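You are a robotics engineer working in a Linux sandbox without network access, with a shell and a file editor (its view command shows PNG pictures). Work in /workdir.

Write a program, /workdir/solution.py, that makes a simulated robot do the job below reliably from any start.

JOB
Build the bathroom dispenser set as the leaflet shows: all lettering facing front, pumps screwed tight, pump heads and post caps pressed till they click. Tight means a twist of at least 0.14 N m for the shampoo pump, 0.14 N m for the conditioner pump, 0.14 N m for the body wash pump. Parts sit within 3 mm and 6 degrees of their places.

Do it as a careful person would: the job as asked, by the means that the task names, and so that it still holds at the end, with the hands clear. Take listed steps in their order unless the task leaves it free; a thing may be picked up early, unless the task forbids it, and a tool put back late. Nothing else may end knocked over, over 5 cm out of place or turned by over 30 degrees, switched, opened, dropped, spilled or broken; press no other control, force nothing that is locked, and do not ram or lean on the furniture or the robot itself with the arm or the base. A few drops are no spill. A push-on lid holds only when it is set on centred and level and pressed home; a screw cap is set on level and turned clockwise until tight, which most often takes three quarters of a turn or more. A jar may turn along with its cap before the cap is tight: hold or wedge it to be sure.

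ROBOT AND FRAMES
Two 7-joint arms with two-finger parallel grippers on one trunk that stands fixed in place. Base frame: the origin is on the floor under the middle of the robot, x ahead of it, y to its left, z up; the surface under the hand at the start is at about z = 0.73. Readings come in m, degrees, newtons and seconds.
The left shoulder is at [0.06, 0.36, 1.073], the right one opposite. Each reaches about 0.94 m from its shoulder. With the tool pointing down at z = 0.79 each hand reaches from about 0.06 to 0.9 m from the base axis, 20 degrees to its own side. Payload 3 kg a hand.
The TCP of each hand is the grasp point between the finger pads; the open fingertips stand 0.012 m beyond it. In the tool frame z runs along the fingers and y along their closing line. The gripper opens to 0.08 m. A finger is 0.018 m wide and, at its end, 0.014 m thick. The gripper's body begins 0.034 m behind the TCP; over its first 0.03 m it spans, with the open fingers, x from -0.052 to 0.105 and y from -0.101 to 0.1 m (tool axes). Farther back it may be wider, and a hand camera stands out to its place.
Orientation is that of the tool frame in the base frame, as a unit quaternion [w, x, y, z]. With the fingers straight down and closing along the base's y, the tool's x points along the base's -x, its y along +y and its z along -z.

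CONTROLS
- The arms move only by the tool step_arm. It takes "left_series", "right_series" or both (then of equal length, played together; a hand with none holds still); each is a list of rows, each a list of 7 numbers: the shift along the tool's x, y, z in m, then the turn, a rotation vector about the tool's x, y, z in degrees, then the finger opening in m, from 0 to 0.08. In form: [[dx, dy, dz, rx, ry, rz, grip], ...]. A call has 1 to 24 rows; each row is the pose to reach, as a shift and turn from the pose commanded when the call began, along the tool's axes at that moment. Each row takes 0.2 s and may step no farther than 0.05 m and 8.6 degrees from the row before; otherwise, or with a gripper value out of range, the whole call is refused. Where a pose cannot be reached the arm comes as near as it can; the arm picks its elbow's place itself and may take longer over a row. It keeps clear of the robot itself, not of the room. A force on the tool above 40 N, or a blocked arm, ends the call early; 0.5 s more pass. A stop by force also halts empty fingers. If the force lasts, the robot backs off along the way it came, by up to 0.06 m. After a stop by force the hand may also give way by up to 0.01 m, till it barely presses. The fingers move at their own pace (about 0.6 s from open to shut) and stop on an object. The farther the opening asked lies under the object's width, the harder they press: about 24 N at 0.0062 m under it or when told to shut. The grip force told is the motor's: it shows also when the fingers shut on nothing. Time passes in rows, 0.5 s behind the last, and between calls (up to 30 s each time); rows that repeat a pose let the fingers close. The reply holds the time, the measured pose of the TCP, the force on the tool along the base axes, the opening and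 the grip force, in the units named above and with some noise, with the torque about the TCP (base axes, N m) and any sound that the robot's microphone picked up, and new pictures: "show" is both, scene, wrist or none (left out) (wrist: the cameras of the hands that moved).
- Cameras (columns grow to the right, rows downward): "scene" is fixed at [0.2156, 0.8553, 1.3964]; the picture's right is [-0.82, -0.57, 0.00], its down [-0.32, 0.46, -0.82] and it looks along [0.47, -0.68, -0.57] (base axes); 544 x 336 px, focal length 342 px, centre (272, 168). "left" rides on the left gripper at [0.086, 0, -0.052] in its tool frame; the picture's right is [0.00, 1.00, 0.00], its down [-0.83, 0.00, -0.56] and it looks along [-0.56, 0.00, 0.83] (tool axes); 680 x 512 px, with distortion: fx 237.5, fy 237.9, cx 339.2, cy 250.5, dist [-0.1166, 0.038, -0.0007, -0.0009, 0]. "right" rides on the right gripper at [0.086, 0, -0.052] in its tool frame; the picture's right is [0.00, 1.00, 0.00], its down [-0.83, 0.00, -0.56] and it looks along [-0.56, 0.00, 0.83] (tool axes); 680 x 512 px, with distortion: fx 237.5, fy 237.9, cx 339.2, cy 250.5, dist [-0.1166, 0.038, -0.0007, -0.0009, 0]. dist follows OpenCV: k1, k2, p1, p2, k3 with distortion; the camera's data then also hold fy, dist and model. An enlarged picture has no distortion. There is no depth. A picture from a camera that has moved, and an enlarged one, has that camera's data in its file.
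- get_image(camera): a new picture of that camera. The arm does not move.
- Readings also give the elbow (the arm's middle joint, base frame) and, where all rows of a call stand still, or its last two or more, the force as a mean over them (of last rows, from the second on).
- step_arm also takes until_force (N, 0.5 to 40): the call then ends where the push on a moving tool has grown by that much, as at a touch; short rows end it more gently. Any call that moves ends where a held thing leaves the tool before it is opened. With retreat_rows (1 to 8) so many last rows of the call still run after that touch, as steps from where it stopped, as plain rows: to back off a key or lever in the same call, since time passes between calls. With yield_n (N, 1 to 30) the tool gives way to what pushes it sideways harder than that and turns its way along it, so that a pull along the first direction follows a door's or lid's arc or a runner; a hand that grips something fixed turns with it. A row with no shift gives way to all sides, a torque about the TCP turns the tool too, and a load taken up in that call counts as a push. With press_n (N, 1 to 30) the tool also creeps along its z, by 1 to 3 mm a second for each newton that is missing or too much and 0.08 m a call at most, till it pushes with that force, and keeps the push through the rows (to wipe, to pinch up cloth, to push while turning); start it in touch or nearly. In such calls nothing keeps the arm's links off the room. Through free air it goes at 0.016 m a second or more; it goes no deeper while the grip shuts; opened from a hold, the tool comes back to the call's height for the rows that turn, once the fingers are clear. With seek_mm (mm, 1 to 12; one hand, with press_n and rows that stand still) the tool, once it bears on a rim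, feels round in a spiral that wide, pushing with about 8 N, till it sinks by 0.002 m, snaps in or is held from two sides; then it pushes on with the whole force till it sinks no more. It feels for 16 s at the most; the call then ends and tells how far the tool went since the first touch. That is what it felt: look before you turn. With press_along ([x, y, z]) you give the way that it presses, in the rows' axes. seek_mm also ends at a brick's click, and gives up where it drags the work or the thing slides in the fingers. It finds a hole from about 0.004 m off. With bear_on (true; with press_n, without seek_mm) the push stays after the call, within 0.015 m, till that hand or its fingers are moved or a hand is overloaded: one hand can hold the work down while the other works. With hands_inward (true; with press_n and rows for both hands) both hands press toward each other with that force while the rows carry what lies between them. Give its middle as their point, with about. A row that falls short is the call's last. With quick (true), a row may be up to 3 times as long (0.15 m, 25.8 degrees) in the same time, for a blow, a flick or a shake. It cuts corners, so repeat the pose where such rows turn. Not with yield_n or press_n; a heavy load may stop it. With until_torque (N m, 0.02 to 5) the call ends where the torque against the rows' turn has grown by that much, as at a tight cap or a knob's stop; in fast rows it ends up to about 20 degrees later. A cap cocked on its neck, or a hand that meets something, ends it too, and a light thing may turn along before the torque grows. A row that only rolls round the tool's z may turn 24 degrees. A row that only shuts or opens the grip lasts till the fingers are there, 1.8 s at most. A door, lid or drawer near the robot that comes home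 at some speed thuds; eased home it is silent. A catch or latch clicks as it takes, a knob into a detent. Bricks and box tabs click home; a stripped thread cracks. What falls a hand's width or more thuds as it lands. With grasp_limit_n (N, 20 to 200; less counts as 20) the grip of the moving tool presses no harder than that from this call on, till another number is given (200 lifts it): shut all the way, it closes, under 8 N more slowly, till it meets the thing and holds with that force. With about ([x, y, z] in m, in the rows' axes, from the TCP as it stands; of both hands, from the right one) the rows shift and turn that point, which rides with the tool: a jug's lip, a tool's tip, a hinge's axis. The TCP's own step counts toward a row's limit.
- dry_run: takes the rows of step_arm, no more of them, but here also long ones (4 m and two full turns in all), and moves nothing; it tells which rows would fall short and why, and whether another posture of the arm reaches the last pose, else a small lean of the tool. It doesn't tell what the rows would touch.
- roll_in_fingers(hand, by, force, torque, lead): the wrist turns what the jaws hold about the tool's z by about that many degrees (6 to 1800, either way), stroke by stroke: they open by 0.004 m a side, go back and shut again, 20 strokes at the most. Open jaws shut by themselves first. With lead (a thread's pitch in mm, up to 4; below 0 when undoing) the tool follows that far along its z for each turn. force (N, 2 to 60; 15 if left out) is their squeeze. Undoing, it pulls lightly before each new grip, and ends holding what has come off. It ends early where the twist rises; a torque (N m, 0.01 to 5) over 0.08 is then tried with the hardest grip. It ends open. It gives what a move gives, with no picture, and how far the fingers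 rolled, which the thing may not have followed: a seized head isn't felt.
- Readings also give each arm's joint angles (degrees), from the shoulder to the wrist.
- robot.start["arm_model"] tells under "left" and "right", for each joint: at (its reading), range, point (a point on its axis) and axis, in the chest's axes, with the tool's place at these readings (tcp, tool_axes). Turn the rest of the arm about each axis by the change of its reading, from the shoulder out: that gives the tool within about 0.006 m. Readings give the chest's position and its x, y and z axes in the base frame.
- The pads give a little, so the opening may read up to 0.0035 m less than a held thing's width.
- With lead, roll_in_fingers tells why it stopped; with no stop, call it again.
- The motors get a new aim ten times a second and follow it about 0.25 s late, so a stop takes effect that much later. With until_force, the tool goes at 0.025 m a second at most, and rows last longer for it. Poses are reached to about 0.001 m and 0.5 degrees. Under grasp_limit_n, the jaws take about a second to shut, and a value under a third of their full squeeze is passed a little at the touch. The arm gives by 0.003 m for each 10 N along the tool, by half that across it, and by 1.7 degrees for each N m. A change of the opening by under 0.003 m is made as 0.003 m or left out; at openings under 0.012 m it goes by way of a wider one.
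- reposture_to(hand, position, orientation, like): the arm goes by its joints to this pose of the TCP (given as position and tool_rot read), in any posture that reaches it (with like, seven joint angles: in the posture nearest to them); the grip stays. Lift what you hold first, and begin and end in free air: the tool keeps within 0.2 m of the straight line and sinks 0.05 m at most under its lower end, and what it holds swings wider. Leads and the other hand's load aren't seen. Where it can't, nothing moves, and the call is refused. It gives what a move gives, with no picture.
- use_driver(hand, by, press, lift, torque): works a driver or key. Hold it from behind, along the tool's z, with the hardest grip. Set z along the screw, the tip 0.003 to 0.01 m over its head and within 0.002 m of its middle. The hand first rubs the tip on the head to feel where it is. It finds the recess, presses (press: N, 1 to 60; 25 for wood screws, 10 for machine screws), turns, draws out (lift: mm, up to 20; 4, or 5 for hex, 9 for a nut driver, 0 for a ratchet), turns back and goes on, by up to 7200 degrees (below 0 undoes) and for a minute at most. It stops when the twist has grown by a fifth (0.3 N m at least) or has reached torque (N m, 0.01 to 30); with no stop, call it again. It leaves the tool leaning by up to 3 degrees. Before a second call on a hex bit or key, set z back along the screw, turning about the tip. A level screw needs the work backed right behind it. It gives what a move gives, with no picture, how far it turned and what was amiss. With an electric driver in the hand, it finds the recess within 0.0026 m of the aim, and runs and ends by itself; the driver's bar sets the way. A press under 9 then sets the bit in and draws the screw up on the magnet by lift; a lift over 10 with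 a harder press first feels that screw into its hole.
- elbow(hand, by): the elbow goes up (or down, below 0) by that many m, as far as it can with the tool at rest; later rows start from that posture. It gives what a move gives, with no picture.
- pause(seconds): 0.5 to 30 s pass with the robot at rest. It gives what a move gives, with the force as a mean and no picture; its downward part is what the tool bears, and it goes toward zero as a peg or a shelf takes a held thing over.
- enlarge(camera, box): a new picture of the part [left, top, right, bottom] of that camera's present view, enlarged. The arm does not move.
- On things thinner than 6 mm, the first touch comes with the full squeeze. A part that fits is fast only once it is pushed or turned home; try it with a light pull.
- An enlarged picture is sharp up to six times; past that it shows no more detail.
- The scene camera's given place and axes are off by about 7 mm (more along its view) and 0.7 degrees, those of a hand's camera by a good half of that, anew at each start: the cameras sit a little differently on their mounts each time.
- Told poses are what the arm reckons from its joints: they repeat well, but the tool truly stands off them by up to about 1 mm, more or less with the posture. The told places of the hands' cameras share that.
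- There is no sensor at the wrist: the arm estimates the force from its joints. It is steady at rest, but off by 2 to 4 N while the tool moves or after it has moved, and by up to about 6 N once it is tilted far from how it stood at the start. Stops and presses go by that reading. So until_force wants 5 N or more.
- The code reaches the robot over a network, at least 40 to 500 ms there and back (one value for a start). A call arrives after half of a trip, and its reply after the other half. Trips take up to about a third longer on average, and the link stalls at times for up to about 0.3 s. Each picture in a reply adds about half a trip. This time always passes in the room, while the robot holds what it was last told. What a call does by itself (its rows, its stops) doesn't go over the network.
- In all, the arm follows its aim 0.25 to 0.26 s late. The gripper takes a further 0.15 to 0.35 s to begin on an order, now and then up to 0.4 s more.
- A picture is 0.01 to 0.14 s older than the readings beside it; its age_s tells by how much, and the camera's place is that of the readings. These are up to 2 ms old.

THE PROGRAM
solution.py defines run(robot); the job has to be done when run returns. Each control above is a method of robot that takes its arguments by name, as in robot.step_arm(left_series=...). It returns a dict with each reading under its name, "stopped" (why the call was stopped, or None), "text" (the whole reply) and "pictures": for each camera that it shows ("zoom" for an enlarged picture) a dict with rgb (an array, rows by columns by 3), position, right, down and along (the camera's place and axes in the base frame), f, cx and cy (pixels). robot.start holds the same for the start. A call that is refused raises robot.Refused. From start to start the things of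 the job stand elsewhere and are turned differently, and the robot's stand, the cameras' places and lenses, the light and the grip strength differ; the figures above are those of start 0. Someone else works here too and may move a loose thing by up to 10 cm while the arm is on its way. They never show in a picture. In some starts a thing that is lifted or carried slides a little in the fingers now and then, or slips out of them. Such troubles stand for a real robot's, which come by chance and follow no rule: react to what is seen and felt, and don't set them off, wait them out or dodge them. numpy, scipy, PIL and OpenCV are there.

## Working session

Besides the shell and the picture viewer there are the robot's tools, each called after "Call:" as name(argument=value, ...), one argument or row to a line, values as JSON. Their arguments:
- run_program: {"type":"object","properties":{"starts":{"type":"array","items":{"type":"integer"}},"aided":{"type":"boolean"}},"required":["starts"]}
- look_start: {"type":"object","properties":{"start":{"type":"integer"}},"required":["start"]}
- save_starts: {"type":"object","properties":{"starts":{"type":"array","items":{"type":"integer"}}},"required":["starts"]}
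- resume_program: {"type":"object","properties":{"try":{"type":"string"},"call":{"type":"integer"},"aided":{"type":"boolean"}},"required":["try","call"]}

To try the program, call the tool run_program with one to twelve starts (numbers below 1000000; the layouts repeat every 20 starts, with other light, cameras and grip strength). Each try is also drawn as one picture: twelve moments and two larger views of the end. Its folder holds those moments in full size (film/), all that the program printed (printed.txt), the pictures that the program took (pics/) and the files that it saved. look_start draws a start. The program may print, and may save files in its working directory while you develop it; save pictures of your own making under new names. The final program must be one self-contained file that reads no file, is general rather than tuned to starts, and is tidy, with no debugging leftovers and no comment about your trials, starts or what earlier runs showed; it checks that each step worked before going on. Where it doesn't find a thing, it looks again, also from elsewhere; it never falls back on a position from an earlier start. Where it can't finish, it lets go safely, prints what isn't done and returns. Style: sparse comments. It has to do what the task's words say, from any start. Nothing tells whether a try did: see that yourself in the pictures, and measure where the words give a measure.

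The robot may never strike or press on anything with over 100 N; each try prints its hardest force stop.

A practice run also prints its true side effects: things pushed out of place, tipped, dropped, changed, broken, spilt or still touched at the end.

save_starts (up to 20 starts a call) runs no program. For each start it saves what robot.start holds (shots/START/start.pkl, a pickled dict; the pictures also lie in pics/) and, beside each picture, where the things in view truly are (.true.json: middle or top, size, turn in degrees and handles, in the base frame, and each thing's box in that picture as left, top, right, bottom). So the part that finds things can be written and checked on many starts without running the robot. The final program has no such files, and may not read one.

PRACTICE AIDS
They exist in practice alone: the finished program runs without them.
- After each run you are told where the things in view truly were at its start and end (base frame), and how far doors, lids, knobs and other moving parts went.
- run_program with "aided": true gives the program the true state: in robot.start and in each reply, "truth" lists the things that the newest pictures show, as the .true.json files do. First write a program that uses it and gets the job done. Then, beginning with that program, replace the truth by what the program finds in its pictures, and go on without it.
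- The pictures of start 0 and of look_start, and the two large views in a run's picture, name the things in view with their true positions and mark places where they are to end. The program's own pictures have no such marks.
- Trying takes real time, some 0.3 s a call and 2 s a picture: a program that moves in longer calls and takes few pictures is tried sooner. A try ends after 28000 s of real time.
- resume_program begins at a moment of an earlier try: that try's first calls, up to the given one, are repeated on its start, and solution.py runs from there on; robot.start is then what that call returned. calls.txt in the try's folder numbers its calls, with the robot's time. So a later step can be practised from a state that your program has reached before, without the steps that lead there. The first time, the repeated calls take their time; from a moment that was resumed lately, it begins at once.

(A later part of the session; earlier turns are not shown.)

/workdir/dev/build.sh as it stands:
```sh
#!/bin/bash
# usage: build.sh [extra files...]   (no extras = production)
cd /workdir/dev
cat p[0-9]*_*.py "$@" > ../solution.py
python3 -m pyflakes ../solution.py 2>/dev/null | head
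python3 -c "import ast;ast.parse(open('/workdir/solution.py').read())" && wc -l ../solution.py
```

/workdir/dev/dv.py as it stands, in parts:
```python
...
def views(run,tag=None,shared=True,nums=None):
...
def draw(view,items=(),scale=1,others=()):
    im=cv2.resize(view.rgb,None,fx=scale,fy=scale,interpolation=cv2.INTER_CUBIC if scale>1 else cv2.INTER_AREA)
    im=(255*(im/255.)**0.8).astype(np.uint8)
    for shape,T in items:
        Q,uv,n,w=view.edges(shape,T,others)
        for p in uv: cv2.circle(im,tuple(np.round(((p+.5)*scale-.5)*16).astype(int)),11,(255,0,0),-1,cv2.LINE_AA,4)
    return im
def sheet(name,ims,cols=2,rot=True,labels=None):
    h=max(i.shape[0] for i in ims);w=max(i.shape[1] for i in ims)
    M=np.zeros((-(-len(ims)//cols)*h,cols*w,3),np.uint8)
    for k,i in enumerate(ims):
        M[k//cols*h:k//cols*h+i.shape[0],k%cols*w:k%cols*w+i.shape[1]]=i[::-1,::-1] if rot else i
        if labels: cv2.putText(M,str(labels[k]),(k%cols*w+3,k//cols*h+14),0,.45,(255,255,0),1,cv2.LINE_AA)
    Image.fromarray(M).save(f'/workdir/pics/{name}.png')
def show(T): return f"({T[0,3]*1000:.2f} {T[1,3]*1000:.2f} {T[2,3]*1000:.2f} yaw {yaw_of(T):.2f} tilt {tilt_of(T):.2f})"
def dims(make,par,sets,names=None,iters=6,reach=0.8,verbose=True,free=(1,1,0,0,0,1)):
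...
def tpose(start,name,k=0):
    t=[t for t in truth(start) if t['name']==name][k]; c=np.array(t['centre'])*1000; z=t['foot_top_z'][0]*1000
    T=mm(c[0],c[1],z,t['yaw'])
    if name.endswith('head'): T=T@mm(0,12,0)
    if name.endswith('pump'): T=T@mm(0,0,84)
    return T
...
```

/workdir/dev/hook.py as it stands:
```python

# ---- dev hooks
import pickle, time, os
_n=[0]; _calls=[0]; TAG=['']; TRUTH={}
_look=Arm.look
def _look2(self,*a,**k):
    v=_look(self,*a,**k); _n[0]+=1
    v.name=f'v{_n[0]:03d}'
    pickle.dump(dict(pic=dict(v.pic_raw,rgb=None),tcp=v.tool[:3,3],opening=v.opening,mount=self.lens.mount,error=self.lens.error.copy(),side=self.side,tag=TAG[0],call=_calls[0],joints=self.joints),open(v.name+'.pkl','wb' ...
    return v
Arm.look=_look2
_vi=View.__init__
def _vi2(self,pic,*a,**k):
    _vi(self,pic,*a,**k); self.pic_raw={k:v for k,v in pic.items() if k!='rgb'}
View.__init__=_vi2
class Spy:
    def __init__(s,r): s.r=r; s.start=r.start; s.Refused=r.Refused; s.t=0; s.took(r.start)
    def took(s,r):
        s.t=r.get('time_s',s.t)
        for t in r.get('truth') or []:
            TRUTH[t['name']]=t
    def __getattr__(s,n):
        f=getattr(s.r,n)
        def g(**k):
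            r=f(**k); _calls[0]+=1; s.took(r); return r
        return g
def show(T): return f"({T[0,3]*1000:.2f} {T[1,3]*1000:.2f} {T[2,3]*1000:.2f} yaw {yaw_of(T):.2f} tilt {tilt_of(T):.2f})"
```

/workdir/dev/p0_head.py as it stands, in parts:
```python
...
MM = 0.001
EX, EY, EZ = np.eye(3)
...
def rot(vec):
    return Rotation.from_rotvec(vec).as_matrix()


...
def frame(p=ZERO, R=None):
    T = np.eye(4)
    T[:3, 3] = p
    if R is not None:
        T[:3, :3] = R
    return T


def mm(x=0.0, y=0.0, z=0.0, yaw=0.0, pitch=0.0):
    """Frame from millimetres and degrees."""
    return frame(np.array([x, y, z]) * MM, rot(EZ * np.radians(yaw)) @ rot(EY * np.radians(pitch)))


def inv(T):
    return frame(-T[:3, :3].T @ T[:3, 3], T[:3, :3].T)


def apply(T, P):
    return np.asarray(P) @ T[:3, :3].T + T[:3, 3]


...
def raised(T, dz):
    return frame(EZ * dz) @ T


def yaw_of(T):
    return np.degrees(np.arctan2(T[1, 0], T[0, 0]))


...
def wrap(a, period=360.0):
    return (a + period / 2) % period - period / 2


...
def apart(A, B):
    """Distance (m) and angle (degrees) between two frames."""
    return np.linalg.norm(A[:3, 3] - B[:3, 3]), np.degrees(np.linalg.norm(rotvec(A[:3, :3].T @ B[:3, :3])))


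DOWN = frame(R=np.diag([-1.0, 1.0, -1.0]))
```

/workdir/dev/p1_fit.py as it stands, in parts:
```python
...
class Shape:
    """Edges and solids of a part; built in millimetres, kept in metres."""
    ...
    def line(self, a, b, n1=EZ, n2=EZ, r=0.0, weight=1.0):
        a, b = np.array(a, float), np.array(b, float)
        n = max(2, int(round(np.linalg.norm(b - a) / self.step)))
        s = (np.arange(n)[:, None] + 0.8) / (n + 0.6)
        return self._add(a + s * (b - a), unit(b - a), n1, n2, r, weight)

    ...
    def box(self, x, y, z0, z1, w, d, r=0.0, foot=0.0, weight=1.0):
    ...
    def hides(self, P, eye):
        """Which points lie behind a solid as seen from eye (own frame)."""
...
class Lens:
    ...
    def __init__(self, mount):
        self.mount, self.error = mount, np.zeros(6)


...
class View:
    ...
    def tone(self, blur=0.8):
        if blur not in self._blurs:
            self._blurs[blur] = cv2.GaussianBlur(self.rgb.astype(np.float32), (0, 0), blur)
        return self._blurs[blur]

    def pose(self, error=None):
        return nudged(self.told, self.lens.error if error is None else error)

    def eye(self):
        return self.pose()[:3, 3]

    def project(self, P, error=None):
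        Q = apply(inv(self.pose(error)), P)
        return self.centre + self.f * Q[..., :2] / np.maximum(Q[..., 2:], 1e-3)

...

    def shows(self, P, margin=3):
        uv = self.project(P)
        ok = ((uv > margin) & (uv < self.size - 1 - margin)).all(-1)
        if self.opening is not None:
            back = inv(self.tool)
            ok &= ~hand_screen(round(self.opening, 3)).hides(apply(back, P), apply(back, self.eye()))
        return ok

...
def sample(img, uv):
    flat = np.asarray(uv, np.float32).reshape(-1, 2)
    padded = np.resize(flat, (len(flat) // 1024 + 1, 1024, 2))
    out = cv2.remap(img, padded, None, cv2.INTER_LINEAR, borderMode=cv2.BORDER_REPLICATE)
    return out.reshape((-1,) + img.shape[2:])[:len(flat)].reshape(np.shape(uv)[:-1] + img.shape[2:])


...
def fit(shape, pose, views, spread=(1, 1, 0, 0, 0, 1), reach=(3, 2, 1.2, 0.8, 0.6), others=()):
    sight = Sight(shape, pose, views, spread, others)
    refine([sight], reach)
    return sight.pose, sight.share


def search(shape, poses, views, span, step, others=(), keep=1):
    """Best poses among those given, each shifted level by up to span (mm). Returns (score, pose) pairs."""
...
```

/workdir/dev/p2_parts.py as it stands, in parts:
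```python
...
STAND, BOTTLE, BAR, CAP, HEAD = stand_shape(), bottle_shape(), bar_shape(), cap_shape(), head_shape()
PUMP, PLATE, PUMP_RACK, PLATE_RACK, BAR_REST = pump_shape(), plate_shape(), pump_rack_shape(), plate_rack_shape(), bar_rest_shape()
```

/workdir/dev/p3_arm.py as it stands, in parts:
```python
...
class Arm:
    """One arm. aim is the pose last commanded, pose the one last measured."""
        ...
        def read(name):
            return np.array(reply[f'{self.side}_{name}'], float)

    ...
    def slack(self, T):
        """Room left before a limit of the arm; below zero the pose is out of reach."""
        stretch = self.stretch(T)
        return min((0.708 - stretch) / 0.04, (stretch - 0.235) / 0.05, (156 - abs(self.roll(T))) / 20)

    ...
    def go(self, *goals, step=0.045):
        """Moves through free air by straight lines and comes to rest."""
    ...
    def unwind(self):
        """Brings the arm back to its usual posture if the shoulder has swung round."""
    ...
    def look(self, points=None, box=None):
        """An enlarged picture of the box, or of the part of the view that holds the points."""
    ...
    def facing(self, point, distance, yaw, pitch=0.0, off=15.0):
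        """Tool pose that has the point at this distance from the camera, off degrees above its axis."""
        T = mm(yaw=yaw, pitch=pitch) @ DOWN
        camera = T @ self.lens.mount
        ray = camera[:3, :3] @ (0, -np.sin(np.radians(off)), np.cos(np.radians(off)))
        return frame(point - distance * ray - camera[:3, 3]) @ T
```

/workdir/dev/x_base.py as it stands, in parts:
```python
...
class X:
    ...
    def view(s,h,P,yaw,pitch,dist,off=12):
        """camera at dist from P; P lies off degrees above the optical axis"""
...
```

```bash
cd /workdir/dev; cat >> dv.py <<'EOF'
NAMES=('shampoo','conditioner','body wash')
def tworld(s):
    W={'stand':(STAND,tpose(s,'dispenser stand')),'bar':(BAR,tpose(s,'lock bar'))}
    for i,n in enumerate(NAMES):
        W[f'bottle{i}']=(BOTTLE,tpose(s,n+' bottle')); W[f'pump{i}']=(PUMP,tpose(s,n+' pump')); W[f'head{i}']=(HEAD,tpose(s,n+' pump head')); W[f'plate{i}']=(PLATE,tpose(s,n+' name plate'))
    for k in (0,1): W[f'cap{k}']=(CAP,tpose(s,'post cap',k))
    W['prack']=(PUMP_RACK,W['pump1'][1]@mm(z=-100)); W['nrack']=(PLATE_RACK,W['plate0'][1]@mm(z=-4))
    return W
def survey_runs():
    CAL=pickle.load(open('/workdir/dev/CAL.pkl','rb'))
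    for run in sorted(glob.glob('/workdir/runs/01[01]_*')):
        s=int(run.split('start')[1]); V=views(run)
        for v in V: v.lens.error=CAL[s,v.side]['error']
        yield s,V
EOF
cat > t19.py <<'EOF'
from dv import *
np.set_printoptions(suppress=True,linewidth=200,precision=2)
pts={'stand':[(x,y,10) for x in(-110,-60,0,60,110) for y in (-25,-20)],'bar':[(x,y,8) for x in(-85,-31,31,85) for y in(-10,10)],
 'bottle':[(x,y,z) for x,y in((0,0),) for z in(20,40,60,80)],'pump':[(11,0,16),(-11,0,16),(0,11,16),(0,-11,16)],'head':[(0,0,20),(5,0,20),(-5,0,20),(0,5,20)],
 'plate':[(x,0,27.5) for x in(-15,0,15)],'cap':[(0,0,10),(0,0,15)],'prack':[(x,y,100) for x in(-85,-29,29,85) for y in (-10,10)],'nrack':[(x,y,11) for x in(-41,41) for y in(-10,10)]}
def tint(rgb):
    l=np.log(rgb+6.); return np.stack([l[...,0]-l[...,1],l[...,2]-l[...,1],l.mean(-1)],-1)
D={}
for s,V in survey_runs():
    W=tworld(s); row=[]
    for v in V:
        if v.tag not in('survey','far'): continue
        g=np.array([(x,y,.73) for x in np.arange(.45,.85,.01) for y in np.arange(-.35,.35,.01)]); g=g[v.shows(g)]
        c=tint(sample(v.tone(),v.project(g))); blue=c[:,1]-c[:,0]; m=blue>np.percentile(blue,40) ; m&=blue>np.percentile(blue,85)-.12
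        t=np.median(c[m],0); row.append(t)
        D.setdefault('table',[]).extend(c[m][::30]-t)
        for n,(sh,T) in W.items():
            P=apply(T,np.array(pts[n.rstrip('012')])*MM); ok=v.shows(P)
            for k,(o,O) in W.items():
                if k!=n: ok&=~o.hides(apply(inv(O),P+[0,0,.001]),apply(inv(O),v.eye()))
            if ok.any(): D.setdefault(n if n[:3]!='cap' else 'cap',[]).extend(tint(sample(v.tone(),v.project(P[ok])))-t)
    row=np.array(row); print(s,row[:4].mean(0),row[:4].std(0),row[-4:].mean(0),row[-4:].std(0))
for n,d in D.items():
    d=np.array(d); print(f'{n:8s}',len(d),*[np.percentile(d[:,k],[3,25,50,75,97]) for k in range(3)])
EOF
python3 t19.py
```

```text
10 [-0.17  0.08  4.95] [0.   0.   0.06] [-0.16  0.07  5.03] [0.   0.   0.05]
16 [-0.1   0.05  4.61] [0.   0.   0.02] [-0.1   0.05  4.59] [0.   0.   0.06]
0 [-0.15  0.07  4.72] [0.   0.   0.06] [-0.15  0.09  4.81] [0.   0.   0.06]
1 [-0.14  0.07  4.85] [0.   0.   0.04] [-0.16  0.1   4.71] [0.   0.   0.06]
14 [-0.18  0.09  4.77] [0.   0.   0.06] [-0.2   0.09  4.71] [0.   0.   0.05]
15 [-0.18  0.08  4.78] [0.   0.   0.08] [-0.18  0.07  4.88] [0.   0.   0.02]
18 [-0.12  0.03  4.81] [0.   0.   0.03] [-0.09  0.02  4.78] [0.   0.   0.01]
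3 [-0.16  0.13  4.75] [0.   0.   0.07] [-0.2   0.14  4.68] [0.   0.   0.06]
6 [-0.09  0.08  4.65] [0.   0.   0.07] [-0.11  0.08  4.71] [0.   0.   0.06]
8 [-0.13  0.06  4.74] [0.   0.   0.07] [-0.08  0.05  4.88] [0.   0.   0.06]
9 [-0.14  0.02  4.81] [0.   0.   0.06] [-0.08 -0.01  4.77] [0.   0.   0.05]
table    3162 [-0.02 -0.01  0.    0.01  0.02] [-0.01 -0.    0.    0.    0.01] [-0.58 -0.08 -0.    0.06  0.14]
stand    583 [0.04 0.12 0.13 0.14 0.16] [-0.1  -0.08 -0.07 -0.06 -0.01] [-2.38 -1.17 -1.   -0.83 -0.54]
pump0    201 [0.14 0.29 0.35 0.36 0.38] [-0.9  -0.85 -0.82 -0.66 -0.13] [-0.9  -0.78 -0.61 -0.22  0.53]
head0    148 [0.14 0.28 0.34 0.36 0.38] [-0.87 -0.84 -0.8  -0.69 -0.21] [-0.78 -0.6  -0.01  0.41  0.7 ]
pump1    196 [0.07 0.11 0.13 0.13 0.15] [-0.13 -0.08 -0.07 -0.05 -0.03] [-1.32 -1.2  -1.07 -0.76  0.26]
head1    168 [0.09 0.12 0.13 0.13 0.14] [-0.08 -0.06 -0.06 -0.05 -0.04] [-1.15 -0.97 -0.7  -0.52 -0.33]
pump2    168 [0.1  0.11 0.12 0.12 0.14] [-0.13 -0.12 -0.1  -0.08 -0.05] [-0.43 -0.3  -0.14  0.26  0.91]
head2    135 [0.11 0.12 0.12 0.13 0.15] [-0.08 -0.07 -0.07 -0.07 -0.03] [-0.16  0.3   0.49  0.67  0.93]
cap      194 [0.1  0.12 0.12 0.13 0.14] [-0.08 -0.07 -0.07 -0.06 -0.05] [-1.13 -0.95 -0.84 -0.61 -0.35]
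prack    376 [0.32 0.35 0.37 0.39 0.41] [-0.55 -0.5  -0.47 -0.44 -0.37] [-0.39 -0.23 -0.16 -0.07  0.09]
bottle0  219 [0.37 0.57 0.64 0.72 0.82] [-0.88 -0.57 -0.44 -0.35 -0.22] [-1.77 -1.36 -1.25 -1.12 -0.48]
bar      398 [0.08 0.12 0.13 0.14 0.18] [-0.11 -0.08 -0.08 -0.07 -0.03] [0.07 0.32 0.46 0.63 0.89]
plate0   92 [0.32 0.38 0.43 0.53 0.6 ] [-0.55 -0.41 -0.28 -0.22 -0.17] [-0.77 -0.62 -0.29 -0.16 -0.02]
bottle1  202 [-0.21 -0.18 -0.16 -0.14  0.  ] [-0.46 -0.41 -0.38 -0.35 -0.26] [-1.24 -0.92 -0.79 -0.56 -0.17]
plate1   101 [-0.05  0.01  0.03  0.05  0.08] [-0.4  -0.37 -0.32 -0.26 -0.22] [-0.4  -0.27 -0.18  0.02  0.11]
bottle2  179 [0.1  0.13 0.14 0.15 0.17] [-0.17 -0.14 -0.13 -0.12 -0.11] [-1.5  -0.06  0.07  0.23  0.56]
nrack    123 [0.31 0.33 0.34 0.35 0.37] [-0.46 -0.42 -0.41 -0.4  -0.37] [-0.19 -0.04  0.04  0.08  0.17]
plate2   84 [0.14 0.15 0.16 0.17 0.19] [-0.16 -0.14 -0.13 -0.12 -0.1 ] [0.38 0.48 0.53 0.59 0.71]
```

```bash
cd /workdir/dev; cat > t20.py <<'EOF'
from dv import *
def tint(rgb):
    l=np.log(rgb+6.); return np.stack([l[...,0]-l[...,1],l[...,2]-l[...,1],l.mean(-1)],-1)
ims=[]
for s,V in survey_runs():
    if s not in (0,3,8,10,14,16): continue
    xs=np.arange(1.15,.25,-.002); ys=np.arange(.75,-.72,-.002)
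    G=np.stack([*np.meshgrid(xs,ys,indexing='ij'),np.zeros((len(xs),len(ys)))],-1)
    out=np.zeros(G.shape[:2]+(3,),np.uint8)
    for ch,z in enumerate((.73,.747,.80)):
        P=(G+[0,0,z]).reshape(-1,3); free=np.zeros(len(P),bool); seen=free.copy()
        for v in V:
            if v.tag not in('survey','far'): continue
            g=np.array([(x,y,.73) for x in np.arange(.45,.85,.01) for y in np.arange(-.35,.35,.01)]); g=g[v.shows(g)]
            c=tint(sample(v.tone(),v.project(g))); blue=c[:,1]-c[:,0]; m=blue>np.percentile(blue,85)-.05
            t=np.median(c[m],0); d=tint(v.tone())-t
            tab=((np.hypot(d[...,0],d[...,1])<.055)&(d[...,2]>-.8)).astype(np.float32)
            uv=v.project(P); ok=((uv>3)&(uv<v.size-4)).all(1)
            free|=ok&(sample(tab,uv)>.5); seen|=ok
        out[...,ch]=np.where(free,255,np.where(seen,0,90)).reshape(G.shape[:2])
    ims.append(out)
sheet('a',ims,2,rot=False)
EOF
python3 t20.py
```

```text
(no output)
```

View /workdir/pics/a.png

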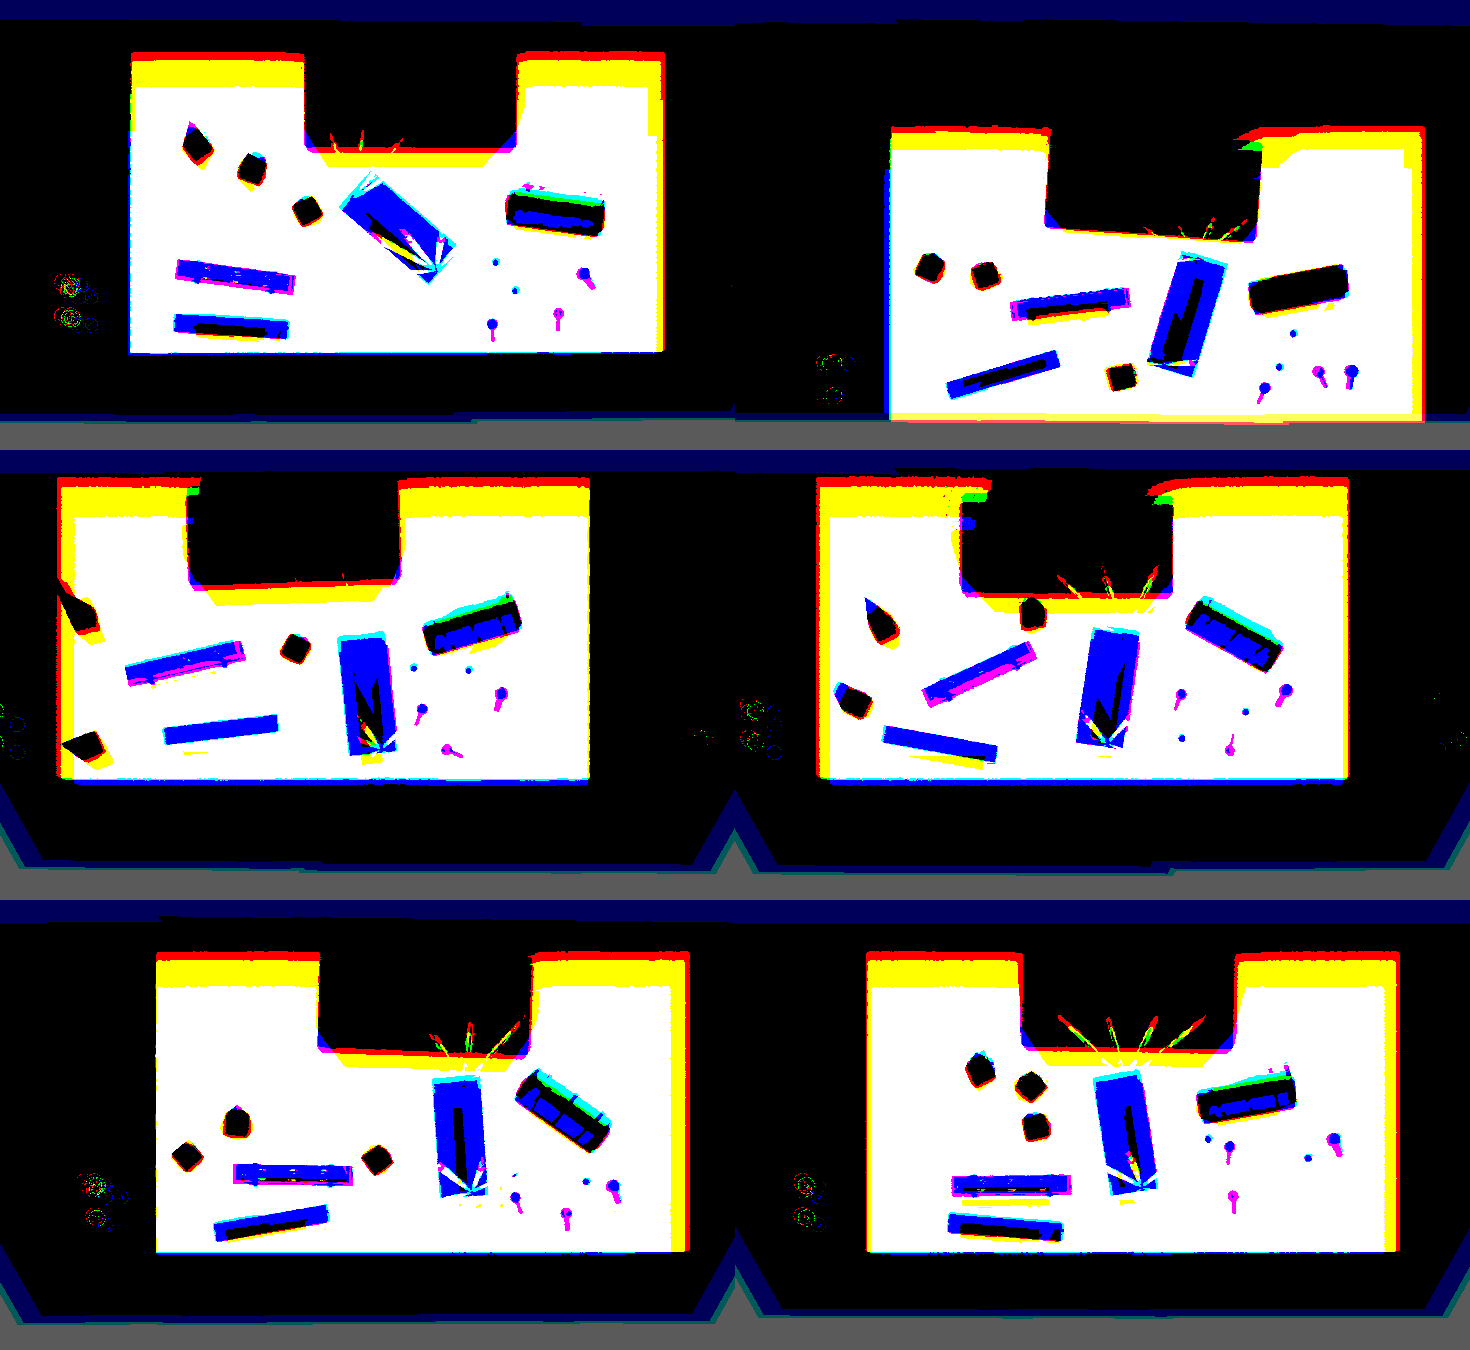

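```bash
cd /workdir/dev; cat > t21.py <<'EOF'
from dv import *
def leaf(w=420,back=75,up=285):
    s=Shape(6)
    n=-EY
    s.line((-w/2,0,0),(w/2,0,0),n,n)
    for x in(-w/2,w/2): s.line((x,0,0),(x,back,up),n,n)
    s.line((-w/2,back,up),(w/2,back,up),n,n)
    return s
for s,V in survey_runs():
    if s!=16: continue
    vs=[v for v in V if v.tag in('survey','far')]
    best=max(((search(leaf(back=b),[mm(680,-85,730,a) for a in (-96,-95,-94,-93,-92)],vs,20,2)[0],b) for b in (50,60,70,80,90,100,110)),key=lambda r:r[0][0])
    print(best[0][0],show(best[0][1]),best[1])
    S=[[best[0][1],vs]]; par=dict(w=420,back=best[1],up=285)
    for r in (12,8,4,2): par=dims(leaf,par,S,reach=r,iters=3)
    print(show(S[0][0]))
    sheet('a',[draw(v,[(leaf(**par),S[0][0])],.9) for v in vs if v.tag=='far'])
EOF
python3 t21.py
```

```text
0.5802950297788547 (684.00 -79.00 730.00 yaw -94.00 tilt 0.00) 110
{'w': 421.46, 'back': 139.72, 'up': 260.83} rms 1.356
{'w': 421.34, 'back': 142.85, 'up': 259.52} rms 0.932
{'w': 421.4, 'back': 142.88, 'up': 259.61} rms 0.643
{'w': 421.47, 'back': 142.66, 'up': 259.68} rms 0.39
(682.96 -78.76 730.00 yaw -94.20 tilt 0.00)
```

View /workdir/pics/a.png

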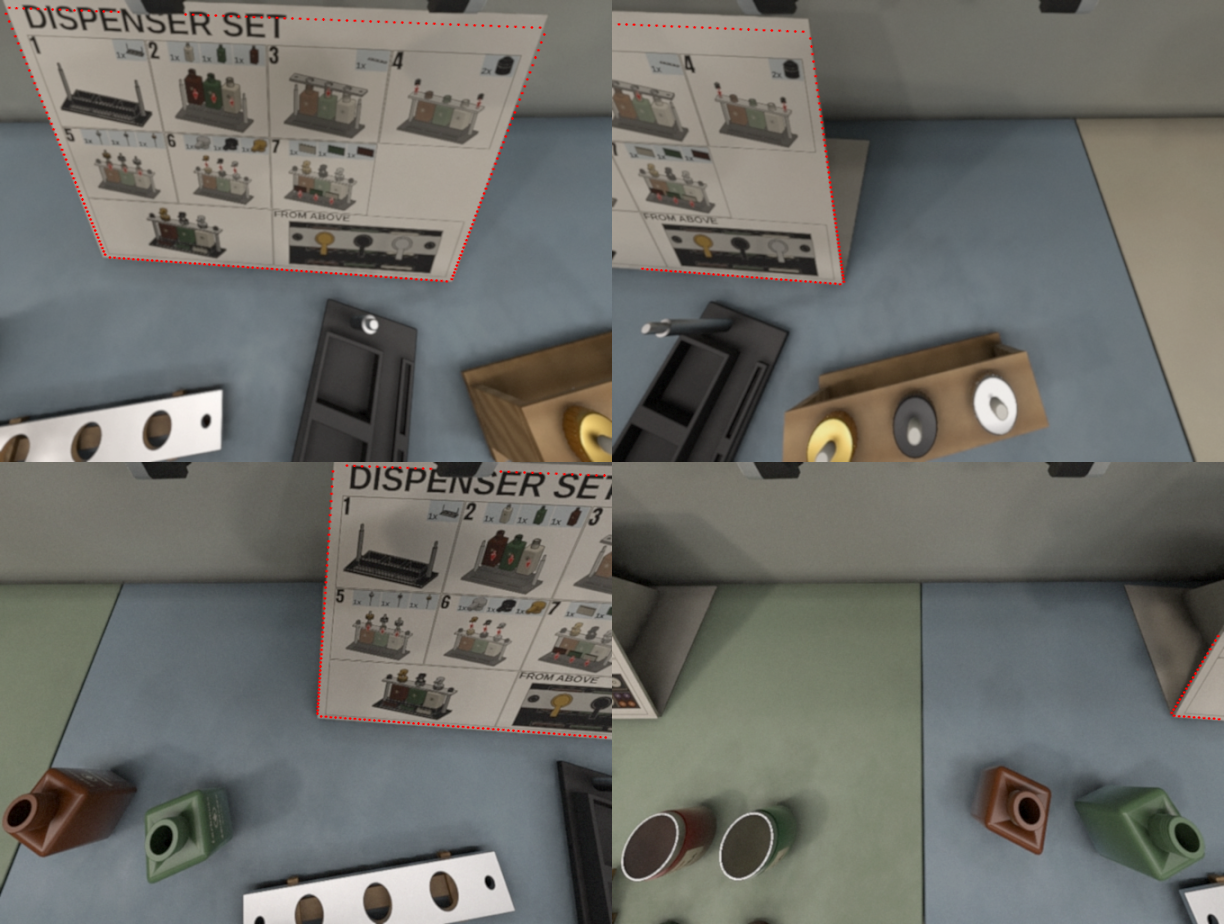

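```bash
cd /workdir/dev; cat >> p2_parts.py <<'EOF'
LEAFLET = Shape(8).box(0, 30, 0, 314, 421, 60, weight=0).line((-210.5, 0, 0), (210.5, 0, 0), -EY, -EY)
LEAFLET.line((-210.5, 0, 0), (-210.5, 0, 200), -EY, -EY).line((210.5, 0, 0), (210.5, 0, 200), -EY, -EY)
EOF
cat > p4_scene.py <<'EOF'


# ---------------------------------------------------------------- finding the things

# Tints against the table's: log red/green, log blue/green, their tolerance, least and most log brightness.
TABLE, DARK, LIGHT = (0, 0, 0.05, -0.8, 0.5), (0.125, -0.07, 0.06, -4, -0.25), (0.135, -0.1, 0.075, -0.5, 2)
GOLD, WOOD = (0.33, -0.75, 0.22, -2, 2), (0.36, -0.45, 0.14, -1.5, 1)
BROWN, GREEN = (0.62, -0.45, 0.24, -4, -0.3), (-0.14, -0.38, 0.13, -2, 0.3)


def tint(rgb):
    log = np.log(rgb + 6.0)
    return np.stack([log[..., 0] - log[..., 1], log[..., 2] - log[..., 1], log.mean(-1)], -1)


def tints(view, P):
    return tint(sample(view.tone(), view.project(P))) - view.lens.table


def is_colour(t, colour):
    a, b, tolerance, low, high = colour
    return (np.hypot(t[..., 0] - a, t[..., 1] - b) < tolerance) & (t[..., 2] > low) & (t[..., 2] < high)


def table_tint(views, level):
    """The tint of the table, the bluest large surface ahead of the robot."""
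    P = np.array([(x, y, level) for x in np.arange(0.45, 0.85, 0.01) for y in np.arange(-0.4, 0.4, 0.01)])
    t = np.concatenate([tint(sample(v.tone(), v.project(P[v.shows(P)]))) for v in views])
    blue = t[:, 1] - t[:, 0]
    return np.median(t[np.abs(blue - np.percentile(blue, 85)) < 0.05], 0)


class Thing:
    """patch: length, width and height (mm) of a level area of its colour; period: its symmetry (degrees)."""

    def __init__(self, name, shape, colour, patch, period, rest=np.eye(4), goal=None):
        self.name, self.shape, self.colour, self.patch, self.period = name, shape, colour, patch, period
        self.rest, self.goal = rest, goal
        self.pose, self.placed = None, False

    def turns(self, step):
        return np.arange(0, self.period, step) if self.period else [0]


class Plan:
    """The table from above, cell by cell, as the survey pictures show it."""
    CELL, CORNER, SIZE = 3 * MM, np.array([0.22, -0.75]), (300, 510)

    def __init__(self, views, level):
        self.views, self.level, self._tints = views, level, {}
        self.cells = np.stack(np.meshgrid(*map(np.arange, self.SIZE), indexing='ij'), -1) * self.CELL + self.CORNER
        self.bare = self.share(0, TABLE) > 0.2
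        blobs, _ = ndimage.label(ndimage.binary_opening(self.bare, iterations=3))
        top = self.cells[blobs == 1 + np.bincount(blobs.ravel())[1:].argmax()]
        middle, size, angle = cv2.minAreaRect((top / MM).astype(np.float32))
        self.size = np.array(size if abs(wrap(angle, 180)) < 45 else size[::-1])
        self.table = mm(*middle, level / MM, wrap(angle, 90))
        self.open = self.inside(self.table, *(self.size - 6))

    def inside(self, T, length, width):
        Q = (self.cells - T[:2, 3]) @ rot(EZ * np.radians(yaw_of(T)))[:2, :2]
        return (np.abs(Q) < np.array([length, width]) * MM / 2).all(-1)

    def share(self, height, colour):
        """For each cell, the share of the views that show the colour at this height over it."""
        if height not in self._tints:
            P = np.c_[self.cells.reshape(-1, 2), np.full(np.prod(self.SIZE), self.level + height * MM)]
            seen = [(v, np.nonzero(v.shows(P, hand=False))[0]) for v in self.views]
            self._tints = {height: [(i, tints(v, P[i])) for v, i in seen]}
        votes, count = np.zeros((2, np.prod(self.SIZE)), np.float32)
        for i, t in self._tints[height]:
            votes[i] += is_colour(t, colour)
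            count[i] += 1
        return (votes / np.maximum(count, 1)).reshape(self.SIZE)

    def blobs(self, thing, keep):
        """Likely places of the thing by its colour: (score, x, y, yaw), best first."""
        length, width, height = thing.patch
        share = self.share(height, thing.colour) * self.open
        yaws = np.arange(0, 180, 4) if length > width else [0]
        ticks = np.arange(-int(length / 5.5), int(length / 5.5) + 1) * self.CELL / MM
        u, v = np.meshgrid(ticks, ticks, indexing='ij')
        scores = []
        for a in np.radians(yaws):
            p, q = (u * np.cos(a) + v * np.sin(a)) / length, (v * np.cos(a) - u * np.sin(a)) / width
            kernel = (np.maximum(abs(p), abs(q)) if length > width else np.hypot(p, q)) < 0.5
            scores.append(cv2.filter2D(share, -1, kernel / np.float32(kernel.sum())))
        best, turn = np.max(scores, 0), np.argmax(scores, 0)
        found = []
        while len(found) < keep and best.max() > 0.25:
            i = np.unravel_index(best.argmax(), best.shape)
            found.append((best[i], *(self.cells[i] / MM), yaws[turn[i]]))
            best[np.linalg.norm(self.cells - self.cells[i], axis=-1) < 0.9 * length * MM] = 0
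        return found

    def nearest(self, point, count=3):
        views = [v for v in self.views if v.shows(point[None], 25)[0]]
        return sorted(views, key=lambda v: np.linalg.norm(v.eye() - point))[:count]

    def find(self, thing, others, keep=4):
        """The thing's pose by colour and outline, or None."""
        long = thing.patch[0] > thing.patch[1]
        best = (0.9, None)
        for score, x, y, yaw in self.blobs(thing, keep):
            yaws = [yaw + a + d for a in thing.turns(180) for d in (-4, -2, 0, 2, 4)] if long else thing.turns(8)
            poses = [mm(x, y, self.level / MM, a) @ thing.rest for a in yaws]
            views = self.nearest(poses[0][:3, 3])
            if views and score + 1 > best[0]:
                T = search(thing.shape, poses, views, 14 if long else 8, 2, others)[0][1]
                T, share = fit(thing.shape, T, views, reach=(3, 2, 1.5), others=others)
                best = max(best, (score + share, T), key=lambda pair: pair[0])
        thing.score = best[0]
        return best[1]

    def find_leaflet(self):
        """The leaflet, by the gap that it leaves in the table's back part."""
        gap = Thing('leaflet', LEAFLET, None, None, 0)
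        covered = np.float32(ndimage.binary_opening(~self.bare & self.open, iterations=20))
        if not covered.any():
            return None
        P = apply(inv(self.table), np.c_[self.cells[covered > 0], np.zeros(int(covered.sum()))]) / MM
        x, y = np.percentile(P[:, 0], 2), P[:, 1].mean()
        poses = [self.table @ mm(x, y, 0, a - 90) @ frame(R=rot(-EX * np.radians(29))) for a in range(-10, 11)]
        return search(LEAFLET, poses, self.nearest(poses[0][:3, 3], 5), 33, 3)[0][1]
EOF
python3 - <<'EOF'
s=open('/workdir/dev/p1_fit.py').read()
s=s.replace("self.mount, self.error = mount, np.zeros(6)","self.mount, self.error, self.table = mount, np.zeros(6), np.zeros(3)")
s=s.replace("def shows(self, P, margin=3):","def shows(self, P, margin=3, hand=True):").replace("        if self.opening is not None:\n            back","        if hand and self.opening is not None:\n            back")
open('/workdir/dev/p1_fit.py','w').write(s)
EOF
cat > t22.py <<'EOF'
from dv import *
LEAF={}
for s,V in survey_runs():
    t0=time.time()
    vs=[v for v in V if v.tag in('survey','far')]
    for side in('left','right'):
        q=[v for v in vs if v.side==side]; q[0].lens.table=table_tint(q,.73)
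    plan=Plan(vs,.7302); W=tworld(s)
    lf=plan.find_leaflet(); LEAF[s]=(lf,plan.table,plan.size)
    print(s,'table',show(plan.table),plan.size.round(),'leaflet',show(inv(plan.table)@lf),round(time.time()-t0,1))
    plan.open&=~plan.inside(lf@frame(R=rot(EX*np.radians(29)))@mm(0,150),430,300)
    things=[Thing('prack',PUMP_RACK,WOOD,(190,44,100),180),Thing('stand',STAND,DARK,(240,100,12),360),
      *[Thing(f'bottle{i}',BOTTLE,c,(46,46,50),90) for i,c in enumerate((BROWN,GREEN,LIGHT))],
      Thing('nrack',PLATE_RACK,WOOD,(230,34,11),180),Thing('bar',BAR,LIGHT,(240,40,20),180,mm(z=12)),
      *[Thing(f'head{i}',HEAD,c,(22,22,18),360) for i,c in enumerate((GOLD,DARK,LIGHT))],
      *[Thing(f'cap{i}',CAP,DARK,(16,16,12),0) for i in(0,1)]]
    others=[]; out=[]
    for th in things:
        th.pose=plan.find(th,others)
        if th.pose is None: out.append(th.name+' NONE'); continue
        others.append((th.shape,th.pose))
        plan.open&=~plan.inside(th.pose,th.patch[0]+14,th.patch[1]+(26 if th.name=='prack' else 14))
        if th.shape is HEAD: plan.open&=~plan.inside(th.pose@mm(0,-22),16,36)
        Ts=[W[th.name][1]] if th.shape is not CAP else [W['cap0'][1],W['cap1'][1]]
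        T=min(Ts,key=lambda T:apart(T,th.pose)[0]); d=apart(T,th.pose)[0]*1000; a=wrap(yaw_of(th.pose)-yaw_of(T),th.period or 1e-6)
        out.append(f'{th.name[:1]+th.name[-2:]} {th.score:.2f}'+(f' BAD {d:.1f} {a:.1f}' if d>2 or abs(a)>2 else ''))
    print('   ',', '.join(out),round(time.time()-t0,1))
pickle.dump(LEAF,open('LEAF.pkl','wb'))
EOF
python3 t22.py
```

```text
10 table (746.50 -45.00 730.20 yaw 0.00 tilt 0.00) [ 597. 1068.] leaflet (-139.50 -13.90 0.00 yaw -86.00 tilt 29.00) 2.2
    pck 1.47, stand NONE, bottle0 NONE, be1 1.55 BAD 0.8 -4.7, be2 1.22 BAD 588.9 21.8, nck 1.62, bar 1.71, hd0 1.40, hd1 1.76, hd2 1.47 BAD 349.8 -62.0, cp0 1.63, cp1 1.35 BAD 138.7 -0.0 20.3
16 table (599.50 -94.50 730.20 yaw 0.00 tilt 0.00) [ 597. 1065.] leaflet (82.50 15.73 0.00 yaw -94.00 tilt 29.00) 1.7
    pck 0.99 BAD 44.0 0.7, snd 1.63, be0 1.36 BAD 0.9 7.6, be1 1.44 BAD 0.5 -3.8, be2 1.57, nck 1.48, bar 1.58, hd0 1.25, hd1 1.80, hd2 1.31 BAD 2.7 0.9, cp0 1.67, cp1 1.62 16.3
0 table (794.50 103.50 730.20 yaw 0.00 tilt 0.00) [ 603. 1065.] leaflet (94.50 56.61 0.00 yaw -88.00 tilt 29.00) 1.0
    pck 0.95 BAD 9.4 -2.4, snd 1.69, be0 1.41 BAD 0.8 5.1, be1 1.62 BAD 1.0 2.2, be2 1.35 BAD 14.4 -28.9, nck 1.62, bar 1.62, hd0 1.17, hd1 1.69, hd2 1.43, cp0 1.61, cp1 1.54 15.0
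1 table (647.50 -43.50 730.20 yaw 0.00 tilt 0.00) [ 597. 1065.] leaflet (82.50 -66.39 0.00 yaw -86.00 tilt 29.00) 1.1
    pck 1.42, snd 1.74, be0 1.29 BAD 0.9 6.7, be1 1.56 BAD 0.5 4.8, be2 1.72, nck 1.63, bar 1.71, hd0 1.47 BAD 1.0 3.3, hd1 1.80, hd2 1.46 BAD 2.9 4.9, cp0 1.71, cp1 1.64 12.1
14 table (794.50 55.50 730.20 yaw 0.00 tilt 0.00) [ 603. 1065.] leaflet (70.50 31.40 0.00 yaw -91.00 tilt 29.00) 1.5
    pck 1.45, snd 1.47, be0 1.55 BAD 1.3 3.4, be1 1.16 BAD 3.9 -9.2, be2 1.78, nck 1.56, bar 1.70, hd0 1.47 BAD 0.9 -3.1, hd1 1.69, hd2 1.36 BAD 2.1 1.9, cp0 1.74, cp1 1.67 16.9
15 table (698.50 105.00 730.20 yaw 0.00 tilt 0.00) [ 597. 1062.] leaflet (49.50 53.72 0.00 yaw -82.00 tilt 29.00) 1.5
    pck 1.46, snd 1.70, be0 1.48 BAD 1.4 7.5, be1 1.44, be2 1.69 BAD 0.9 2.6, nck 1.61, bar 1.77, hd0 1.25, hd1 1.78, hd2 1.36 BAD 1.0 -3.6, cp0 1.70, cp1 1.66 14.4
18 table (698.50 55.50 730.20 yaw 0.00 tilt 0.00) [ 597. 1065.] leaflet (67.50 -19.54 0.00 yaw -89.00 tilt 29.00) 1.3
    pck 1.45, snd 1.74, be0 1.54 BAD 1.5 4.2, be1 1.53 BAD 1.1 3.4, be2 1.65 BAD 1.2 2.1, nck 1.62, bar 1.48, hd0 1.30 BAD 0.6 -2.8, hd1 1.72, hd2 1.21 BAD 3.0 -3.2, cp0 1.71, cp1 1.64 14.2
3 table (748.00 -94.50 730.20 yaw 0.00 tilt 0.00) [ 600. 1065.] leaflet (99.00 -1.08 0.00 yaw -92.00 tilt 29.00) 1.6
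    pck 1.44, snd 1.69, be0 1.48 BAD 0.6 4.5, be1 1.56 BAD 1.2 -3.4, be2 1.69 BAD 1.1 2.6, nck 1.68, bar 1.74, hd0 1.36, hd1 1.75, hd2 1.42 BAD 1.3 -2.7, cp0 1.65, cp1 1.49 15.8
6 table (697.00 55.50 730.20 yaw 0.00 tilt 0.00) [ 594. 1065.] leaflet (96.00 12.95 0.00 yaw -91.00 tilt 29.00) 1.5
    pck 0.96 BAD 8.5 7.4, snd 1.63, be0 1.50 BAD 1.1 7.0, be1 1.34 BAD 4.7 -4.9, be2 1.66 BAD 0.7 2.3, nck 1.59, bar 1.72, hd0 1.12, hd1 1.74, hd2 1.30 BAD 1.4 2.5, cp0 1.81, cp1 1.75 16.4
8 table (746.50 -43.50 730.20 yaw 0.00 tilt 0.00) [ 597. 1065.] leaflet (109.50 8.57 0.00 yaw -91.00 tilt 29.00) 1.3
    pck 1.42, snd 1.76, be0 1.60 BAD 0.3 -3.1, be1 1.64 BAD 0.7 3.4, be2 1.75, nck 1.62, bar 1.62, hd0 1.45 BAD 0.4 3.6, hd1 1.78, hd2 1.48 BAD 0.7 -2.5, cp0 1.75, cp1 1.68 13.7
9 table (647.50 55.50 730.20 yaw 0.00 tilt 0.00) [ 597. 1065.] leaflet (58.50 -74.79 0.00 yaw -100.00 tilt 29.00) 1.3
    pck 1.02 BAD 43.6 0.1, snd 1.82, be0 1.56 BAD 0.3 4.4, be1 1.53, be2 1.83, nck 1.67, bar 1.57, head0 NONE, hd1 1.85, hd2 1.39 BAD 244.7 -112.4, cp0 1.78, cp1 1.75 12.3
```

```bash
cd /workdir/dev; cat > x8.py <<'EOF'
def run(robot):
    robot=Spy(robot); t0=time.time()
    L,R=Arm(robot,'left'),Arm(robot,'right')
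    for arm,other,names in ((R,L,('shampoo pump head','body wash pump head','post cap','shampoo pump','conditioner pump')),(L,R,('shampoo bottle','body wash bottle','body wash name plate'))):
        other.go(mm(480,other.sign*450,1090)@DOWN)
        arm.go(mm(720,arm.sign*400,1090)@DOWN); TAG[0]='survey'; arm.look(box=[120,0,560,330])
        TAG[0]='fingers'; arm.look(box=[170,290,510,440])
        def around(name,tag,z,dist,size,dys,off=15):
            st=np.array(TRUTH[name]['centre']); st[2]=z
            b=np.degrees(np.arctan2(st[1]-arm.shoulder[1],st[0]-arm.shoulder[0]))
            for k,dy in enumerate(dys):
                T=arm.facing(st,dist,b+dy*arm.sign,0,off)
                if arm.slack(T)<0: continue
                try:
                    if k==0: arm.go(raised(T,1.0-T[2,3]))
                    arm.go(T); arm.unwind()
                except Trouble as e: print(e); continue
                TAG[0]=tag; arm.look(st+np.array([[x,y,z] for x in(-size,size) for y in (-size,size) for z in (-size,size)]))
            arm.go(raised(arm.aim,1.0-arm.aim[2,3]))
        around('dispenser stand','stand',.76,.27,.09,(-90,0,70))
        for n in names:
            z=TRUTH[n]['centre'][2]
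            if n.endswith('pump'): around(n,n,.845,.13,.022,(-100,-10,80),0)
            elif n.endswith('bottle'): around(n,n,.80,.19,.05,(-100,-10,80),0)
            else: around(n,n,z,.14,.025,(-100,-10,80),0)
EOF
./build.sh hook.py x8.py
```

```text
791 ../solution.py
```

Call:
run_program(
  starts=[15],
  aided=true,
)

```text
start 15: the program ran to its end; ended at 244 s after 101 calls; force stops 0; side effects: none; picture: runs/012_start15/film.png
truly, at the start (base frame, m): dispenser stand middle [0.603, 0.075, 0.794], turned 97.0 degrees; shampoo bottle middle [0.742, 0.469, 0.791], turned 42.0 degrees; shampoo name plate middle [0.456, 0.357, 0.748], turned -92.0 degrees; conditioner bottle middle [0.462, 0.567, 0.791], turned -109.0 degrees; conditioner name plate middle [0.453, 0.275, 0.748], turned -92.0 degrees; body wash bottle middle [0.485, 0.029, 0.791], turned 108.0 degrees; body wash name plate middle [0.458, 0.439, 0.748], turned -92.0 degrees; lock bar middle [0.584, 0.367, 0.746], turned -63.0 degrees; shampoo pump middle [0.731, -0.151, 0.806], turned -114.0 degrees; shampoo pump head middle [0.507, -0.244, 0.74], turned -109.0 degrees; conditioner pump middle [0.707, -0.204, 0.806], turned -114.0 degrees; conditioner pump head middle [0.448, -0.095, 0.74], turned -80.0 degrees; body wash pump middle [0.683, -0.257, 0.806], turned -114.0 degrees; body wash pump head middle [0.466, -0.181, 0.74], turned -87.0 degrees; post cap middle [0.583, -0.123, 0.739], turned -167.0 degrees; post cap middle [0.537, -0.13, 0.739], turned 0.0 degrees
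truly, at the end (base frame, m): dispenser stand middle [0.603, 0.075, 0.794], turned 97.0 degrees; shampoo bottle middle [0.742, 0.469, 0.791], turned 42.0 degrees; shampoo name plate middle [0.456, 0.357, 0.748], turned -92.0 degrees; conditioner bottle middle [0.462, 0.567, 0.791], turned -109.0 degrees; conditioner name plate middle [0.453, 0.275, 0.748], turned -92.0 degrees; body wash bottle middle [0.485, 0.029, 0.791], turned 108.0 degrees; body wash name plate middle [0.458, 0.439, 0.748], turned -92.0 degrees; lock bar middle [0.584, 0.367, 0.746], turned -63.0 degrees; shampoo pump middle [0.731, -0.151, 0.806], turned -114.0 degrees; shampoo pump head middle [0.507, -0.244, 0.74], turned -109.0 degrees; conditioner pump middle [0.707, -0.204, 0.806], turned -114.0 degrees; conditioner pump head middle [0.448, -0.095, 0.74], turned -80.0 degrees; body wash pump middle [0.683, -0.257, 0.806], turned -114.0 degrees; body wash pump head middle [0.466, -0.181, 0.74], turned -87.0 degrees; post cap middle [0.583, -0.123, 0.739], turned -167.0 degrees; post cap middle [0.495, -0.067, 0.739], turned -21.0 degrees
```

```bash
cd /workdir/dev; cat > t23.py <<'EOF'
from dv import *
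V=views(12)
print([(v.num,v.tag,v.d['call']) for v in V])
vs=[v for v in V if v.tag not in('survey','fingers','stand')]
sheet('a',[draw(v,scale=.46) for v in vs],6,labels=[v.num for v in vs])
EOF
python3 t23.py; cat ../runs/012_start15/printed.txt | tail; head -c 1500 ../runs/012_start15/calls.txt
```

```text
[(1, 'survey', 3), (2, 'fingers', 4), (3, 'stand', 8), (4, 'stand', 10), (5, 'stand', 12), (6, 'shampoo pump head', 17), (7, 'shampoo pump head', 19), (8, 'shampoo pump head', 21), (9, 'body wash pump head', 27), (10, 'body wash pump head', 29), (11, 'body wash pump head', 31), (12, 'post cap', 36), (13, 'post cap', 38), (14, 'post cap', 40), (15, 'shampoo pump', 45), (16, 'shampoo pump', 47), (17, 'shampoo pump', 49), (18, 'conditioner pump', 54), (19, 'conditioner pump', 56), (20, 'conditioner pump', 58), (21, 'survey', 62), (22, 'fingers', 63), (23, 'stand', 67), (24, 'stand', 69), (25, 'stand', 71), (26, 'shampoo bottle', 76), (27, 'shampoo bottle', 78), (28, 'shampoo bottle', 80), (29, 'body wash bottle', 86), (30, 'body wash bottle', 88), (31, 'body wash bottle', 90), (32, 'body wash name plate', 96), (33, 'body wash name plate', 98), (34, 'body wash name plate', 100)]
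1 2.6 s step_arm
2 5.7 s step_arm
3 5.8 s enlarge
4 6.0 s enlarge
5 10.9 s step_arm
6 12.7 s step_arm
7 14.3 s step_arm
8 14.4 s enlarge
9 19.1 s step_arm
10 19.2 s enlarge
11 23.1 s step_arm
12 23.2 s enlarge
13 24.9 s step_arm
14 29.8 s step_arm
15 32.2 s step_arm
16 34.9 s step_arm
17 35.0 s enlarge
18 39.7 s step_arm
19 39.8 s enlarge
20 44.5 s step_arm
21 44.6 s enlarge
22 47.3 s step_arm
23 52.2 s step_arm
24 56.2 s step_arm
25 58.8 s step_arm
26 63.7 s reposture_to
27 63.8 s enlarge
28 68.5 s step_arm
29 68.6 s enlarge
30 73.4 s step_arm
31 73.5 s enlarge
32 76.2 s step_arm
33 81.0 s step_arm
34 84.9 s step_arm
35 87.5 s step_arm
36 87.6 s enlarge
37 92.3 s step_arm
38 92.5 s enlarge
39 97.2 s step_arm
40 97.3 s enlarge
41 100.0 s step_arm
42 104.8 s step_arm
43 108.2 s step_arm
44 110.3 s step_arm
45 110.4 s enlarge
46 115.1 s step_arm
47 115.2 s enlarge
48 119.9 s step_arm
49 120.0 s enlarge
50 122.1 s step_arm
51 127.0 s step_arm
52 130.8 s step_arm
53 132.8 s step_arm
54 132.9 s enlarge
55 137.6 s step_arm
56 137.7 s enlarge
57 142.5 s step_arm
58 142.6 s enlarge
59 144.7 s step_arm
60 148.5 s step_arm
61 151.6 s step_arm
62 151.7 s enlarge
63 151.9 s enlarge
64 156.8 s step_arm
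65 158.2 s step_arm
66 159.8 s step_arm
67 160.0 s enlarge
68 164.7 s step_arm
69 164.8 s enlarge
70 168.7 s step_arm
71 168.8 s enlarge
72 170.5 s step_arm
73 175.5 s step_arm
74 177.5 s step_arm
75 179.5 s step_arm
76 179.7 s enlarge
77 184.4 s step_arm
78 184.5 s enlarge
79 189.2 s step_
```

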